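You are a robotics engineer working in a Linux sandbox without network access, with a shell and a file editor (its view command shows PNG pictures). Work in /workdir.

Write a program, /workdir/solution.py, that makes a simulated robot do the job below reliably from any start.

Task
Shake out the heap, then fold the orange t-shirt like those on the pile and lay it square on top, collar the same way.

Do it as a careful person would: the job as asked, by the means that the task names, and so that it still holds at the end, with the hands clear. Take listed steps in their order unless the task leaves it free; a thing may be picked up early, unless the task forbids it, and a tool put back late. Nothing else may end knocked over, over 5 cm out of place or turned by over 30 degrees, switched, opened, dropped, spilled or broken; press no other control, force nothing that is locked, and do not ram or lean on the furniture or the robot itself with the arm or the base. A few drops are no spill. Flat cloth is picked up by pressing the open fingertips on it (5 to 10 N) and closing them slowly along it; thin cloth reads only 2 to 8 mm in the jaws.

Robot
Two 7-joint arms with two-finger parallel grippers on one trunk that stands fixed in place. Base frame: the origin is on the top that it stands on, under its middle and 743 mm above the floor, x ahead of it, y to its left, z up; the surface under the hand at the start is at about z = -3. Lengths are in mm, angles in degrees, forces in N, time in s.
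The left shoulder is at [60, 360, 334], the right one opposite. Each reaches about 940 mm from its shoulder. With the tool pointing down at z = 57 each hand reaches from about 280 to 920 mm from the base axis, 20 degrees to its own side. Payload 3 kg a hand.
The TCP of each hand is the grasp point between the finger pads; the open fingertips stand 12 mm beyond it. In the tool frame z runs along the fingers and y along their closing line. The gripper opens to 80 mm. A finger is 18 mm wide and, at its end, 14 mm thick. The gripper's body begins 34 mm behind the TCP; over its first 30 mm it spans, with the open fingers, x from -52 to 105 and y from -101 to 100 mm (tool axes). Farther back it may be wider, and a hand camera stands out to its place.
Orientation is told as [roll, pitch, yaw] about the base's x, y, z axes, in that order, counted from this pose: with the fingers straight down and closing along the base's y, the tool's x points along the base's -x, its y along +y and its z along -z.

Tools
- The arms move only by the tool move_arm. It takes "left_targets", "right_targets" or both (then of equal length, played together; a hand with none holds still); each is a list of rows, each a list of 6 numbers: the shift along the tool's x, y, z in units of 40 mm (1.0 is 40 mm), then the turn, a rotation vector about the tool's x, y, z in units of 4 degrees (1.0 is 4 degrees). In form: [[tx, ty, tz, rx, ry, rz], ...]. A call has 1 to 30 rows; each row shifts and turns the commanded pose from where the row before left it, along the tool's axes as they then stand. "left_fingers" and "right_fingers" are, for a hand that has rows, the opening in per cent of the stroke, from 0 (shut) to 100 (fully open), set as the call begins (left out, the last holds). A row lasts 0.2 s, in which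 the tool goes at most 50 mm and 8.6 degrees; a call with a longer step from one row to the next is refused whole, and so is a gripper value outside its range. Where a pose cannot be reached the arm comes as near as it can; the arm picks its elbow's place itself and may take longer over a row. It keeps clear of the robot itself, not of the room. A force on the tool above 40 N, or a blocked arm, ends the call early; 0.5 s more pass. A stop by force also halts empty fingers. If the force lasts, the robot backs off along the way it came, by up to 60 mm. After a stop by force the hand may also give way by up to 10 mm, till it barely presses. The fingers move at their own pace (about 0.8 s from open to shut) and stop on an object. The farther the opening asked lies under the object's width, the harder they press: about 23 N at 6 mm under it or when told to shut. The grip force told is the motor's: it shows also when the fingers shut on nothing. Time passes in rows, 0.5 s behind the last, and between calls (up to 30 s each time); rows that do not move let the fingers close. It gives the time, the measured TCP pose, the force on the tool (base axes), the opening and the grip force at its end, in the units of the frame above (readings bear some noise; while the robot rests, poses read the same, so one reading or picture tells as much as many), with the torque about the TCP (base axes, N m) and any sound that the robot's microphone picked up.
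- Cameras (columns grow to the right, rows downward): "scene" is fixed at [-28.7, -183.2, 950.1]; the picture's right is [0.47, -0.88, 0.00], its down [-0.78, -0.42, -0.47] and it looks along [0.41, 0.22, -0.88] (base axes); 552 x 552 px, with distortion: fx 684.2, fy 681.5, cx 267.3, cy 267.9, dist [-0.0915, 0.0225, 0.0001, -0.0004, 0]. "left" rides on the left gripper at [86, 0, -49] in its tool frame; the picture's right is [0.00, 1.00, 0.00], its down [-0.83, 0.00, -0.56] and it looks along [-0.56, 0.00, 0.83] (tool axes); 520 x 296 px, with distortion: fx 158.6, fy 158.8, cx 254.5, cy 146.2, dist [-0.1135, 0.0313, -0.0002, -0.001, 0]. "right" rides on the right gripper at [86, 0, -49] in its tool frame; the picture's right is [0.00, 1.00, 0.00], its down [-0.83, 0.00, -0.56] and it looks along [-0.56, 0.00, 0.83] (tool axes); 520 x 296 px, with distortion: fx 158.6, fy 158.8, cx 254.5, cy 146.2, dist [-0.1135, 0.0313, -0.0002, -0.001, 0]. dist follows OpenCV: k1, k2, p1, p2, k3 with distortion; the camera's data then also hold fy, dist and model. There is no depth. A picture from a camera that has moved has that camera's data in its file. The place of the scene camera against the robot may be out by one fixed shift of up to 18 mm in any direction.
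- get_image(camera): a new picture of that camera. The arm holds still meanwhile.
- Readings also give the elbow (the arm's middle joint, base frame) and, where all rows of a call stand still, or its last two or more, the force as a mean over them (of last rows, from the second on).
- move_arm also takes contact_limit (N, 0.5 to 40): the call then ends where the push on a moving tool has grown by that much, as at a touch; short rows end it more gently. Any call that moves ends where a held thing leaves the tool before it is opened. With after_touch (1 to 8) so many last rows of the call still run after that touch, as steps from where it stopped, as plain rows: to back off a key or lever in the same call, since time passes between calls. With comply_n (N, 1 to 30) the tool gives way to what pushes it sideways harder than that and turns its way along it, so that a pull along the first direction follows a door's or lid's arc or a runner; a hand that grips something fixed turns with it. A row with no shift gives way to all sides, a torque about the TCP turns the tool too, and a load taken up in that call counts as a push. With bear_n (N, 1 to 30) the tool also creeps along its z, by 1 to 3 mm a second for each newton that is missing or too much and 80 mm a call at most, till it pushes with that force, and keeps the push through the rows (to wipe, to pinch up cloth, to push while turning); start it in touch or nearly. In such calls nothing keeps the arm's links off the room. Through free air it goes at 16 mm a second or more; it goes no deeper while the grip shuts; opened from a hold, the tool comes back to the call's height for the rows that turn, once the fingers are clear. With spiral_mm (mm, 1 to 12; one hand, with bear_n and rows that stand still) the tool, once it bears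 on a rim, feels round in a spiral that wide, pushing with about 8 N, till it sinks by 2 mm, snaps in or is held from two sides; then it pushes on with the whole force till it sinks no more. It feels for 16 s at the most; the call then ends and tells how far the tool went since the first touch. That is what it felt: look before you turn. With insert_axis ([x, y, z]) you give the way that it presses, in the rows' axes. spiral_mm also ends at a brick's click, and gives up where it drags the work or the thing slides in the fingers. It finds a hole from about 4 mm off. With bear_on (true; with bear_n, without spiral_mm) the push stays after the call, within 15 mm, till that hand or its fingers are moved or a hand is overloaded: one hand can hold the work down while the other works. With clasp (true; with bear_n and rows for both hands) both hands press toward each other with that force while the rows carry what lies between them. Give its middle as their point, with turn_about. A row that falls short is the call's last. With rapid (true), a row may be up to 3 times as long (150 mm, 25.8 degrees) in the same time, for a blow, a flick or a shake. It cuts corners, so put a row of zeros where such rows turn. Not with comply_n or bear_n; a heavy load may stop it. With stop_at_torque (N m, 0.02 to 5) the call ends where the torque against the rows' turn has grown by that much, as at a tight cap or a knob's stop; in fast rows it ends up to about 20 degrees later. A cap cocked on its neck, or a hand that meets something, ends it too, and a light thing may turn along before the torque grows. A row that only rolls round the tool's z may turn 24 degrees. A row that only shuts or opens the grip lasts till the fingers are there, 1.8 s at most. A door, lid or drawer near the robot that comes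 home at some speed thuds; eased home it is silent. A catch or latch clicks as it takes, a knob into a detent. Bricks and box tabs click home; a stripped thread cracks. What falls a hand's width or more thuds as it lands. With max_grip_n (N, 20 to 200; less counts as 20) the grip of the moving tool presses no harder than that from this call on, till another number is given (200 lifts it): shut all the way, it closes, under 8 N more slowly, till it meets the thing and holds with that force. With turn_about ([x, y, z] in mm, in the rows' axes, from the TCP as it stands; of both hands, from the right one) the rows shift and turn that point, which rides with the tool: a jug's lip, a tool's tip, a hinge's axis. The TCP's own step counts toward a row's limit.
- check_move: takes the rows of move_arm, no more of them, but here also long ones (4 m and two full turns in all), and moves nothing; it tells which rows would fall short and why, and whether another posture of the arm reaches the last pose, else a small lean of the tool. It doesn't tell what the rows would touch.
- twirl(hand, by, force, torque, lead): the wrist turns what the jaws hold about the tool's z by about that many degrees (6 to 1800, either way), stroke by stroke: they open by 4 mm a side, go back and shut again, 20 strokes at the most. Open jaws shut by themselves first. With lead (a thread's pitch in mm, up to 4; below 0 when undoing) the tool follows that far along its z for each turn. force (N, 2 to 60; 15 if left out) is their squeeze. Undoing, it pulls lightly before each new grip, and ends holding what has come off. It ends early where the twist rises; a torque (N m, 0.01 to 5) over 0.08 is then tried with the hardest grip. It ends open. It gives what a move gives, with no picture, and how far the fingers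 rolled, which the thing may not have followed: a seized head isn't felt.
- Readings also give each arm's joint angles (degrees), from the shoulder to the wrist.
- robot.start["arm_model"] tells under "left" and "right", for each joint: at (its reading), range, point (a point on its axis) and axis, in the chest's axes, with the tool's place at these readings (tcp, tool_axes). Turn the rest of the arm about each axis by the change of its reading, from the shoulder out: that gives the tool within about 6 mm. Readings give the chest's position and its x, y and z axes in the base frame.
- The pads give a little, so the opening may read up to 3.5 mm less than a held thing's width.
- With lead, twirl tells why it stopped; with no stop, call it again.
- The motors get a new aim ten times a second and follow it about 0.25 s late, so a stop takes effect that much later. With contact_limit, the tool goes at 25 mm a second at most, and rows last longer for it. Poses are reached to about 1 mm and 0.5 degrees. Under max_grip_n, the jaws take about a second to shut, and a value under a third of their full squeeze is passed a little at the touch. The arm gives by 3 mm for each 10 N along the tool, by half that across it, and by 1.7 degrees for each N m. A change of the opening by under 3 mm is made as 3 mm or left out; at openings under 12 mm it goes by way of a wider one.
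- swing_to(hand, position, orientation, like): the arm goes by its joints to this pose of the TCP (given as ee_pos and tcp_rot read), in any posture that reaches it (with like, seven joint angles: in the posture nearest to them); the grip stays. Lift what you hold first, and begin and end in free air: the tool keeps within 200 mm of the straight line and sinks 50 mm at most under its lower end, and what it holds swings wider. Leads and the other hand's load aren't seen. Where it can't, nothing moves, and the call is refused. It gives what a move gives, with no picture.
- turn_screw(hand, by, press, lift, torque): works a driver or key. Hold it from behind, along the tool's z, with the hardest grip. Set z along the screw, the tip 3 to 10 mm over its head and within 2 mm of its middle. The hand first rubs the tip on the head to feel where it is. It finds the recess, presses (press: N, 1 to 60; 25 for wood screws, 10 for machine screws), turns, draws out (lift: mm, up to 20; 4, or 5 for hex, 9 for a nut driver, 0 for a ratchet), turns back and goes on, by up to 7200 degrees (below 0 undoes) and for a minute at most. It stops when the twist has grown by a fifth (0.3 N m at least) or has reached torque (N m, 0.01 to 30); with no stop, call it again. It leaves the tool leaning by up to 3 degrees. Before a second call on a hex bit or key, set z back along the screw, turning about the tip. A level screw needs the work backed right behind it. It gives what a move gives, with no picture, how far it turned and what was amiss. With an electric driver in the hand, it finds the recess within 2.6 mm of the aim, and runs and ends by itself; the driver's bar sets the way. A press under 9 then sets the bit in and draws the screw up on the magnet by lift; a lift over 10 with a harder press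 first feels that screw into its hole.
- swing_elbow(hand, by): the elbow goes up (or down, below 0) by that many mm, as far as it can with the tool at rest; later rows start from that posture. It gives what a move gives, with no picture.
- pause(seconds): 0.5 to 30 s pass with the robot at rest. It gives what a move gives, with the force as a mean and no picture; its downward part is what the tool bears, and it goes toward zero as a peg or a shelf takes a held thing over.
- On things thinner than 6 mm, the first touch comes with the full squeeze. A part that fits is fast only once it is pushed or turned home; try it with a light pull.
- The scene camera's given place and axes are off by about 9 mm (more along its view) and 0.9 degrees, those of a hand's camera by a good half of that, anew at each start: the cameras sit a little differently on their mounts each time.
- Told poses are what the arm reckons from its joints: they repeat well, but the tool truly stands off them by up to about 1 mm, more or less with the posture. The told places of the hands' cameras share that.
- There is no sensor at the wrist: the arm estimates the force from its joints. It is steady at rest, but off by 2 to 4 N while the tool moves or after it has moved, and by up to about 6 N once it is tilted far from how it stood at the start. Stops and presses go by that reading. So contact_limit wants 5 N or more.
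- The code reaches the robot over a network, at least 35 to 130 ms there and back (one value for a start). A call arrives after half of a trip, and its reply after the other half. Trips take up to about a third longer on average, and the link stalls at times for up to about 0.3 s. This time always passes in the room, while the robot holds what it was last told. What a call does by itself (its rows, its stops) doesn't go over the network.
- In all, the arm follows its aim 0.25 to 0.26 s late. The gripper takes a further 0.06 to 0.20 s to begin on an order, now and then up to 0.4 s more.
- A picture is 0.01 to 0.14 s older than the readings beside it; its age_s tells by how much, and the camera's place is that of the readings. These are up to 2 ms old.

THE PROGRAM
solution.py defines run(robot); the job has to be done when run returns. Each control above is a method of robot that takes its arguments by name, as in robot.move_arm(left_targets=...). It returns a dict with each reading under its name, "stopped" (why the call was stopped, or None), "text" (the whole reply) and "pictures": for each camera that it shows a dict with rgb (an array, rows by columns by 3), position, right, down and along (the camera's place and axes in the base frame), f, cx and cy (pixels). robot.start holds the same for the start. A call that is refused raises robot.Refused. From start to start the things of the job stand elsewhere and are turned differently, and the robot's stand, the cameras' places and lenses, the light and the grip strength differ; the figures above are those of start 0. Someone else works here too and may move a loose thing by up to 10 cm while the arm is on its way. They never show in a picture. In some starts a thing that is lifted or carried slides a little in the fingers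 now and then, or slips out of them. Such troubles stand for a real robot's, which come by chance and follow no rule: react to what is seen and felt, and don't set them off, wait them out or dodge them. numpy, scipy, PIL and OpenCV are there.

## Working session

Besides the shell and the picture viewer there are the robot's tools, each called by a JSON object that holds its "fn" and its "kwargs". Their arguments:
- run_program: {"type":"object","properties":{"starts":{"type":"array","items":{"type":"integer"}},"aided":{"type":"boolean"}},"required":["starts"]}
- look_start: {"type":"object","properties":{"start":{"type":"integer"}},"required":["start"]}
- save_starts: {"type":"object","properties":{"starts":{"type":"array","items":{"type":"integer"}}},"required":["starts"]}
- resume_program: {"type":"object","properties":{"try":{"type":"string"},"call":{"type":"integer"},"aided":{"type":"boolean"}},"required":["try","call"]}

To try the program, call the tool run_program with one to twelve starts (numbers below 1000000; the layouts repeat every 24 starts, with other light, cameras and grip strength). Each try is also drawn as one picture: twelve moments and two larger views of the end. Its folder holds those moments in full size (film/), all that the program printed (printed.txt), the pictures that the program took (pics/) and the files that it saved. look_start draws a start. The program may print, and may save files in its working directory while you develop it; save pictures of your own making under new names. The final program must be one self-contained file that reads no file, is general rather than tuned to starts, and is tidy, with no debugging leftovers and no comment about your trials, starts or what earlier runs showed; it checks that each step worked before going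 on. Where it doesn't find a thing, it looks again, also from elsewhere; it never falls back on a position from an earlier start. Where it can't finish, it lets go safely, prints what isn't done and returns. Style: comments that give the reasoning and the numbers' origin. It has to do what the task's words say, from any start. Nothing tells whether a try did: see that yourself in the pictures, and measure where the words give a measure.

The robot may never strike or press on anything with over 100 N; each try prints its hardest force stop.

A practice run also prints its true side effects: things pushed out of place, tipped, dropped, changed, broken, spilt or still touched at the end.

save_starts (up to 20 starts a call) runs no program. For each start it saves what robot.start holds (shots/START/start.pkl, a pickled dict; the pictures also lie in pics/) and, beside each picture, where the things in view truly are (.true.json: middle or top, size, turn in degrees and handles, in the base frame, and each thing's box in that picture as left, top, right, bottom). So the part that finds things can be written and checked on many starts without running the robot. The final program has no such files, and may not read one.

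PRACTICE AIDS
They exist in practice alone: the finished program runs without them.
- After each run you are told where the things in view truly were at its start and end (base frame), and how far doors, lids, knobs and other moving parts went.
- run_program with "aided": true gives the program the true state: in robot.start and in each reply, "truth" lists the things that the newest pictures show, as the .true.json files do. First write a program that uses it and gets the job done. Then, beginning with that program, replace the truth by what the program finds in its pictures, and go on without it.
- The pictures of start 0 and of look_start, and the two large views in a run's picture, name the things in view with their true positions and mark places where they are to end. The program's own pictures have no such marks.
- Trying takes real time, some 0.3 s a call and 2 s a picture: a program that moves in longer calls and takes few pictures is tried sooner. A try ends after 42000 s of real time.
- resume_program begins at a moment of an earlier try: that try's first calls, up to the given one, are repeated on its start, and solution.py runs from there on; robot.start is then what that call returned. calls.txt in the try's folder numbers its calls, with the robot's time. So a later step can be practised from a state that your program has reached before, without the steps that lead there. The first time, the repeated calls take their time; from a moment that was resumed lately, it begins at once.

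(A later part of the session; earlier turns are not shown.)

```bash
cd /workdir && export OMP_NUM_THREADS=1 OPENBLAS_NUM_THREADS=1; cat > dev/t79.py <<'E'
import sys; sys.path.insert(0,'/workdir/dev')
from t77 import *
G={}; exec(open('solution.py').read(),G)
def two(a):
    wanted,p=a; P=Frame((-238,6),303); room=G['Room'](Frame((100,30),38),P); out=f'{a}'
    R=G['ranked']; al=[]; G['ranked']=lambda pl,l:(al.extend(R(pl,l)),R(pl,l))[1]
    G['carry_plans'](room,Frame(p[:2],p[2]),wanted,-900); G['ranked']=R
    for sc,w in al[:7]:
        c=np.array(np.broadcast_arrays(*clearances(w)))
        out+=f"\n {sc:.0f} least {c.min():.0f} at {np.array(np.unravel_index(c.argmin(),c.shape))} over_pile {[(round(room.over_pile(x).min()),int(room.over_pile(x).argmin())) for x in w.values()]} fingers {[round(room.fingers(x[0])) for x in w.values()]} end {P.to_local((w['left'][-2,:2]+w['right'][-2,:2])/2)}"
    return out
print('\n'.join(Pool(2).map(two,[(15,(579,57,307)),(35,(579,57,307))],1)))
E
python3 dev/t79.py; awk '$2>440 && $2<600 {printf "%s:%d:%s ",$1,$2,substr($4,1,7)}' runs/053_start2054/calls.txt; sed -n '/^def swing_costs/,/^class /p;/    def swing(/,/    def travel/p' solution.py
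```

```text
(15, (579, 57, 307))
 -35 least -8 at [ 1 11] over_pile [(73, 10), (-29, 11)] fingers [411, 259] end [77.  5.]
 -36 least -15 at [ 1 11] over_pile [(23, 10), (-31, 11)] fingers [411, 259] end [76.  2.]
 -37 least -18 at [ 1 11] over_pile [(194, 11), (-15, 11)] fingers [411, 259] end [97. 36.]
 -38 least -18 at [ 1 11] over_pile [(125, 11), (-20, 11)] fingers [411, 259] end [94. 27.]
 -39 least -10 at [ 1 11] over_pile [(98, 10), (-30, 11)] fingers [411, 259] end [88.  3.]
 -39 least -9 at [ 1 11] over_pile [(7, 10), (-35, 11)] fingers [411, 259] end [76. -4.]
 -54 least -31 at [ 1 10] over_pile [(135, 10), (2, 11)] fingers [411, 259] end [65. 38.]
(35, (579, 57, 307))
 -59 least -5 at [ 1 10] over_pile [(14, 10), (-39, 11)] fingers [411, 259] end [78. -9.]
 -60 least -10 at [ 1 10] over_pile [(70, 11), (-38, 11)] fingers [411, 259] end [93. -4.]
 -61 least -9 at [ 1 10] over_pile [(96, 10), (-40, 11)] fingers [411, 259] end [ 94. -10.]
 -63 least -10 at [ 1 10] over_pile [(124, 10), (-36, 11)] fingers [411, 259] end [92. -1.]
 -65 least -17 at [ 1 11] over_pile [(181, 11), (-25, 11)] fingers [411, 259] end [96. 31.]
 -65 least -16 at [ 1 11] over_pile [(83, 11), (-6, 11)] fingers [411, 259] end [59. 39.]
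 -66 least -14 at [ 1 10] over_pile [(92, 10), (-41, 11)] fingers [411, 259] end [90. -5.]
254:440:move_ar 255:441:get_ima 256:442:move_ar 257:442:get_ima 258:444:move_ar 259:444:get_ima 260:445:move_ar 261:446:get_ima 262:447:move_ar 263:447:get_ima 264:452:swing_t 265:454:swing_t 266:459:swing_t 267:460:move_ar 268:460:get_ima 269:494:swing_t 270:497:swing_t 271:500:swing_t 272:501:move_ar 273:501:get_ima 274:502:move_ar 275:502:get_ima 276:504:move_ar 277:504:get_ima 278:506:move_ar 279:506:get_ima 280:507:move_ar 281:507:get_ima 282:509:move_ar 283:509:get_ima 284:511:move_ar 285:511:get_ima 286:512:move_ar 287:512:get_ima 288:514:move_ar 289:514:get_ima 290:519:swing_t 291:521:swing_t 292:526:swing_t 293:526:move_ar 294:527:get_ima 295:561:swing_t 296:563:swing_t 297:566:swing_t 298:567:move_ar 299:568:get_ima 300:569:move_ar 301:569:get_ima 302:571:move_ar 303:571:get_ima 304:572:move_ar 305:572:get_ima 306:574:move_ar 307:574:get_ima 308:575:move_ar 309:576:get_ima 310:577:move_ar 311:577:get_ima 312:579:move_ar 313:579:get_ima 314:580:move_ar 315:580:get_ima 316:585:swing_t 317:587:swing_t 318:592:swing_t 319:593:move_ar 320:593:get_ima def swing_costs(hand, stops):
    """The costs of a hand's swings between its stops, as [from, to, the other hand's stop].

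    The robot's own way round an obstacle grazes it, so swings that pass near anything are dear.
    """
    own, shoulder = stops[hand], SHOULDER[hand][:2]
    polar = np.column_stack([norm(own[:, :2] - shoulder), bearing(hand, own), own[:, 2:]])
    ways = polar[:, None, None] + np.linspace(0, 1, 16)[:, None] * (polar - polar[:, None])[:, :, None]
    ways[..., :2] = shoulder + ways[..., :1] * heading(ways[..., 1])
    shape, slack = arm_shape(hand, ways[:, :, None])
    _, from_mast, _ = own_clearances(shape, slack)
    room = np.minimum(gap(shape, arm_shape(OTHER[hand], stops[OTHER[hand]][:, None])[0]), from_mast + 30)
    lengths = norm(np.diff(ways, axis=2)).sum(-1, keepdims=True)
    return np.minimum(lengths / 20, 1) + (lengths + 1) / 1000 * (1 + (np.maximum(70 - room, 0) / 12) ** 4).mean(-1)


class Arms:
    def swing(self, hand, goal):
        try:
            self.reading = self.robot.swing_to(hand=hand, position=goal[:3].tolist(), like=posture(hand, goal),
                                               orientation=wrap(goal[:2:-1]).tolist())
        except self.robot.Refused:
            return False
        if self.reading["stopped"]:
            raise Trouble(self.reading["stopped"])
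        return True

    def travel(self, goals):
```

```bash
cd /workdir && printf 'def run(robot):\n    pass\n' > solution.py
```

```text
(no output)
```

{"fn": "resume_program", "kwargs": {"try": "052_start2054", "call": 1, "aided": false}}

```text
start 2054: the program ran to its end; ended at 2 s after 0 calls; force stops 0; side effects: none; picture: runs/054_start2054/film.png
truly, at the start (base frame, mm): orange t-shirt middle [218.0, 129.0, 26.0], its own corners (two of the hem, then the upper outer ends) [[182.0, 75.0, -8.0], [196.0, 143.0, -8.0], [306.0, 179.0, -5.0], [260.0, 114.0, -8.0]], the middle of its top edge [245.0, 114.0, 59.0], 17% lying open
truly, at the end (base frame, mm): orange t-shirt middle [218.0, 129.0, 26.0], its own corners (two of the hem, then the upper outer ends) [[182.0, 75.0, -8.0], [196.0, 143.0, -8.0], [306.0, 179.0, -5.0], [260.0, 114.0, -8.0]], the middle of its top edge [245.0, 114.0, 59.0], 17% lying open
```

```bash
cd /workdir && cp /tmp/solution052.py solution.py; export OMP_NUM_THREADS=1 OPENBLAS_NUM_THREADS=1; python3 - <<'E'
s=open('/tmp/solution053.py').read()
old="""            rooms += [room.over_pile(way), 4 * (underside(way)[..., 2].min(-1) - PACKET_THICKNESS)]
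"""
new="""            over_pile = room.over_pile(way)       # its cost rises steeply toward where a way is refused
            rooms += [over_pile, 4 * (over_pile + 8), 4 * (underside(way)[..., 2].min(-1) - PACKET_THICKNESS)]
"""
assert s.count(old)==1; open('/tmp/solution054.py','w').write(s.replace(old,new))
E
sed -i "s|open('solution.py')|open('/tmp/solution054.py')|" dev/t79.py; python3 dev/t79.py
```

```text
(15, (579, 57, 307))
 -36 least -17 at [ 1 11] over_pile [(184, 11), (-8, 11)] fingers [411, 259] end [100.  32.]
 -36 least -16 at [ 1 11] over_pile [(45, 10), (-9, 11)] fingers [411, 259] end [92. 20.]
 -38 least -22 at [ 1 11] over_pile [(13, 10), (-8, 10)] fingers [411, 259] end [77. 11.]
 -38 least -20 at [ 1 11] over_pile [(42, 10), (-10, 11)] fingers [411, 259] end [76.  7.]
 -40 least -23 at [ 1 11] over_pile [(72, 10), (-12, 11)] fingers [411, 259] end [83. 12.]
 -45 least -24 at [ 1 11] over_pile [(105, 10), (29, 10)] fingers [411, 259] end [86. 38.]
 -335 least -28 at [1 8] over_pile [(48, 10), (-59, 10)] fingers [411, 259] end [-104.   -0.]
(35, (579, 57, 307))
 -64 least -20 at [ 1 11] over_pile [(-2, 10), (-12, 11)] fingers [411, 259] end [76.  4.]
 -65 least -18 at [ 1 11] over_pile [(0, 10), (-13, 11)] fingers [411, 259] end [76.  4.]
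 -65 least -20 at [ 1 11] over_pile [(-1, 10), (-10, 11)] fingers [411, 259] end [79. 17.]
 -67 least -21 at [ 1 11] over_pile [(99, 10), (-13, 11)] fingers [411, 259] end [91. 14.]
 -71 least -19 at [ 1 11] over_pile [(-3, 11), (-16, 11)] fingers [411, 259] end [76. -2.]
 -76 least -29 at [ 1 11] over_pile [(39, 11), (-12, 11)] fingers [411, 259] end [84. -1.]
 -134 least -32 at [1 9] over_pile [(40, 10), (-37, 10)] fingers [411, 259] end [-22.  32.]
```

```bash
cd /workdir && export OMP_NUM_THREADS=1 OPENBLAS_NUM_THREADS=1; python3 - <<'E'
base=open('/tmp/solution053.py').read(); tail=open('/tmp/resume053.py').read()[len(base):]
tail=tail.replace('if t > (1000 if name == "inspect" else 930):','open("tick", "w").close()\n            late = __import__("os").path.getmtime("tick") - LAST\n            if t > (850 if name == "inspect" else 800) or late > (90 if name == "inspect" else 0):')
import calendar; last=calendar.timegm((2027,1,6,5,48,0))
open('solution.py','w').write(open('/tmp/solution054.py').read()+f'\n\nLAST = {last}\n'+tail)
s=open('dev/t75.py').read()
a=s.index("src=open"); b=s.index("def one")
s=s[:a]+"G0={}; exec(open('/tmp/solution052.py').read(),G0); G1={}; exec(open('/tmp/solution054.py').read(),G1)\n"+s[b:s.index("print('\\n'.join(Pool")]
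s+="for a in [('051',2032),('051',2031),('051',2030),('051',2034),('051',2027),('050',2014),('050',2015),('050',2021),('050',2016),('052',2036),('052',2037),('051',2035),('051',2026)]: print(one(a),flush=True)\n"
open('dev/t80.py','w').write(s)
E
python3 -m py_compile solution.py && (nohup nice python3 dev/t80.py > /tmp/t80.txt 2>&1 &)
```

```text
(no output)
```

{"fn": "resume_program", "kwargs": {"try": "052_start2054", "call": 184, "aided": false}}

```text
start 2054: the program ran to its end; ended at 423 s after 59 calls; force stops 0; side effects: none; picture: runs/055_start2054/film.png
truly, at the start (base frame, mm): orange t-shirt middle [218.0, 129.0, 26.0], its own corners (two of the hem, then the upper outer ends) [[182.0, 75.0, -8.0], [196.0, 143.0, -8.0], [306.0, 179.0, -5.0], [260.0, 114.0, -8.0]], the middle of its top edge [245.0, 114.0, 59.0], 17% lying open
truly, at the end (base frame, mm): orange t-shirt middle [562.0, 75.0, 5.0], its own corners (two of the hem, then the upper outer ends) [[618.0, -5.0, 7.0], [589.0, -47.0, -1.0], [481.0, 20.0, -2.0], [537.0, 85.0, -4.0]], the middle of its top edge [632.0, -18.0, 6.0], 25% lying open
ended Trouble("the shirt or the pile can't be found")
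```

```bash
cd /workdir && cp /tmp/solution052.py solution.py; cut -c1-130 /tmp/t80.txt
```

```text
2032 [-225. -213.  305.]
   -46 room -13 twist [array([-2., -5., -5.]), array([-58., -37.,  -7.])] end [-81.  -6.]
   -45 room -15 twist [array([-8., -1., -1.]), array([-55., -16.,  -2.])] end [-77.  -8.]
2031 [-260.  -55.  326.]
   -17 room 12 twist [array([ -4., -18., -20.]), array([-20., -14., -16.])] end [47. 27.]
   -17 room 12 twist [array([-29.,  -7., -20.]), array([-23.,  -3., -14.])] end [47. 25.]
2030 [-317.  -57.  303.]
   -30 room -10 twist [array([ -5., -18.,  -9.]), array([ 1.,  4., -7.])] end [46. 27.]
   -27 room -7 twist [array([-8., -9.,  3.]), array([-2., -2., -8.])] end [50. 26.]
2034 [-197. -147.  -31.]
   -14 room 14 twist [array([ -1., -16., -36.]), array([-10.,  -7.,  -6.])] end [-38.  11.]
   -14 room 13 twist [array([  1., -21., -36.]), array([-12.,  -8.,  -7.])] end [-39.  10.]
2027 StopIteration()
2014 [-186. -156.  -14.]
   -21 room 12 twist [array([-11., -13., -17.]), array([-4., -4., -7.])] end [-42. -10.]
   -21 room 13 twist [array([-23., -21., -16.]), array([ 2., -0., -6.])] end [-41. -10.]
2015 TypeError("'NoneType' object is not subscriptable")
2021 [-212.  -65.  -38.]
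   -16 room 10 twist [array([ -2.,  -5., -16.]), array([-11.,  -7.,  -8.])] end [25.  7.]
   -16 room 9 twist [array([ -4.,  -6., -17.]), array([-11.,  -6.,  -8.])] end [25.  7.]
2016 [ 520. -575.   33.]
   -95 room -51 twist [array([-3.,  3.,  8.]), array([-11., -11., -11.])] end [-17.  19.]
   -95 room -51 twist [array([-3.,  3.,  9.]), array([-11., -11., -11.])] end [-17.  19.]
2036 [372. 256. 174.]
   -6 room 13 twist [array([-0.,  0.,  0.]), array([0., 0., 0.])] end [-104.   -0.]
   -6 room 13 twist [array([-0.,  0.,  0.]), array([0., 0., 0.])] end [-104.   -0.]
Traceback (most recent call last):
  File "/workdir/dev/t80.py", line 20, in <module>
    for a in [('051',2032),('051',2031),('051',2030),('051',2034),('051',2027),('050',2014),('050',2015),('050',2021),('050',2016)
                                                                                                                                  
  File "/workdir/dev/t80.py", line 18, in one
    sc,w=pl[0]; out+=f"\n   {sc:.0f} room {least(clearances(divided(w,np.full(11,3)))):.0f} twist "+str([(w[h][7:10,3]-P.angle+180
         ~~^^^
IndexError: list index out of range
```

```bash
cd /workdir && cmp solution.py runs/052_start2036/solution.py && python3 -m py_compile solution.py && echo "same as the last fully tried version"
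```

```text
same as the last fully tried version
```

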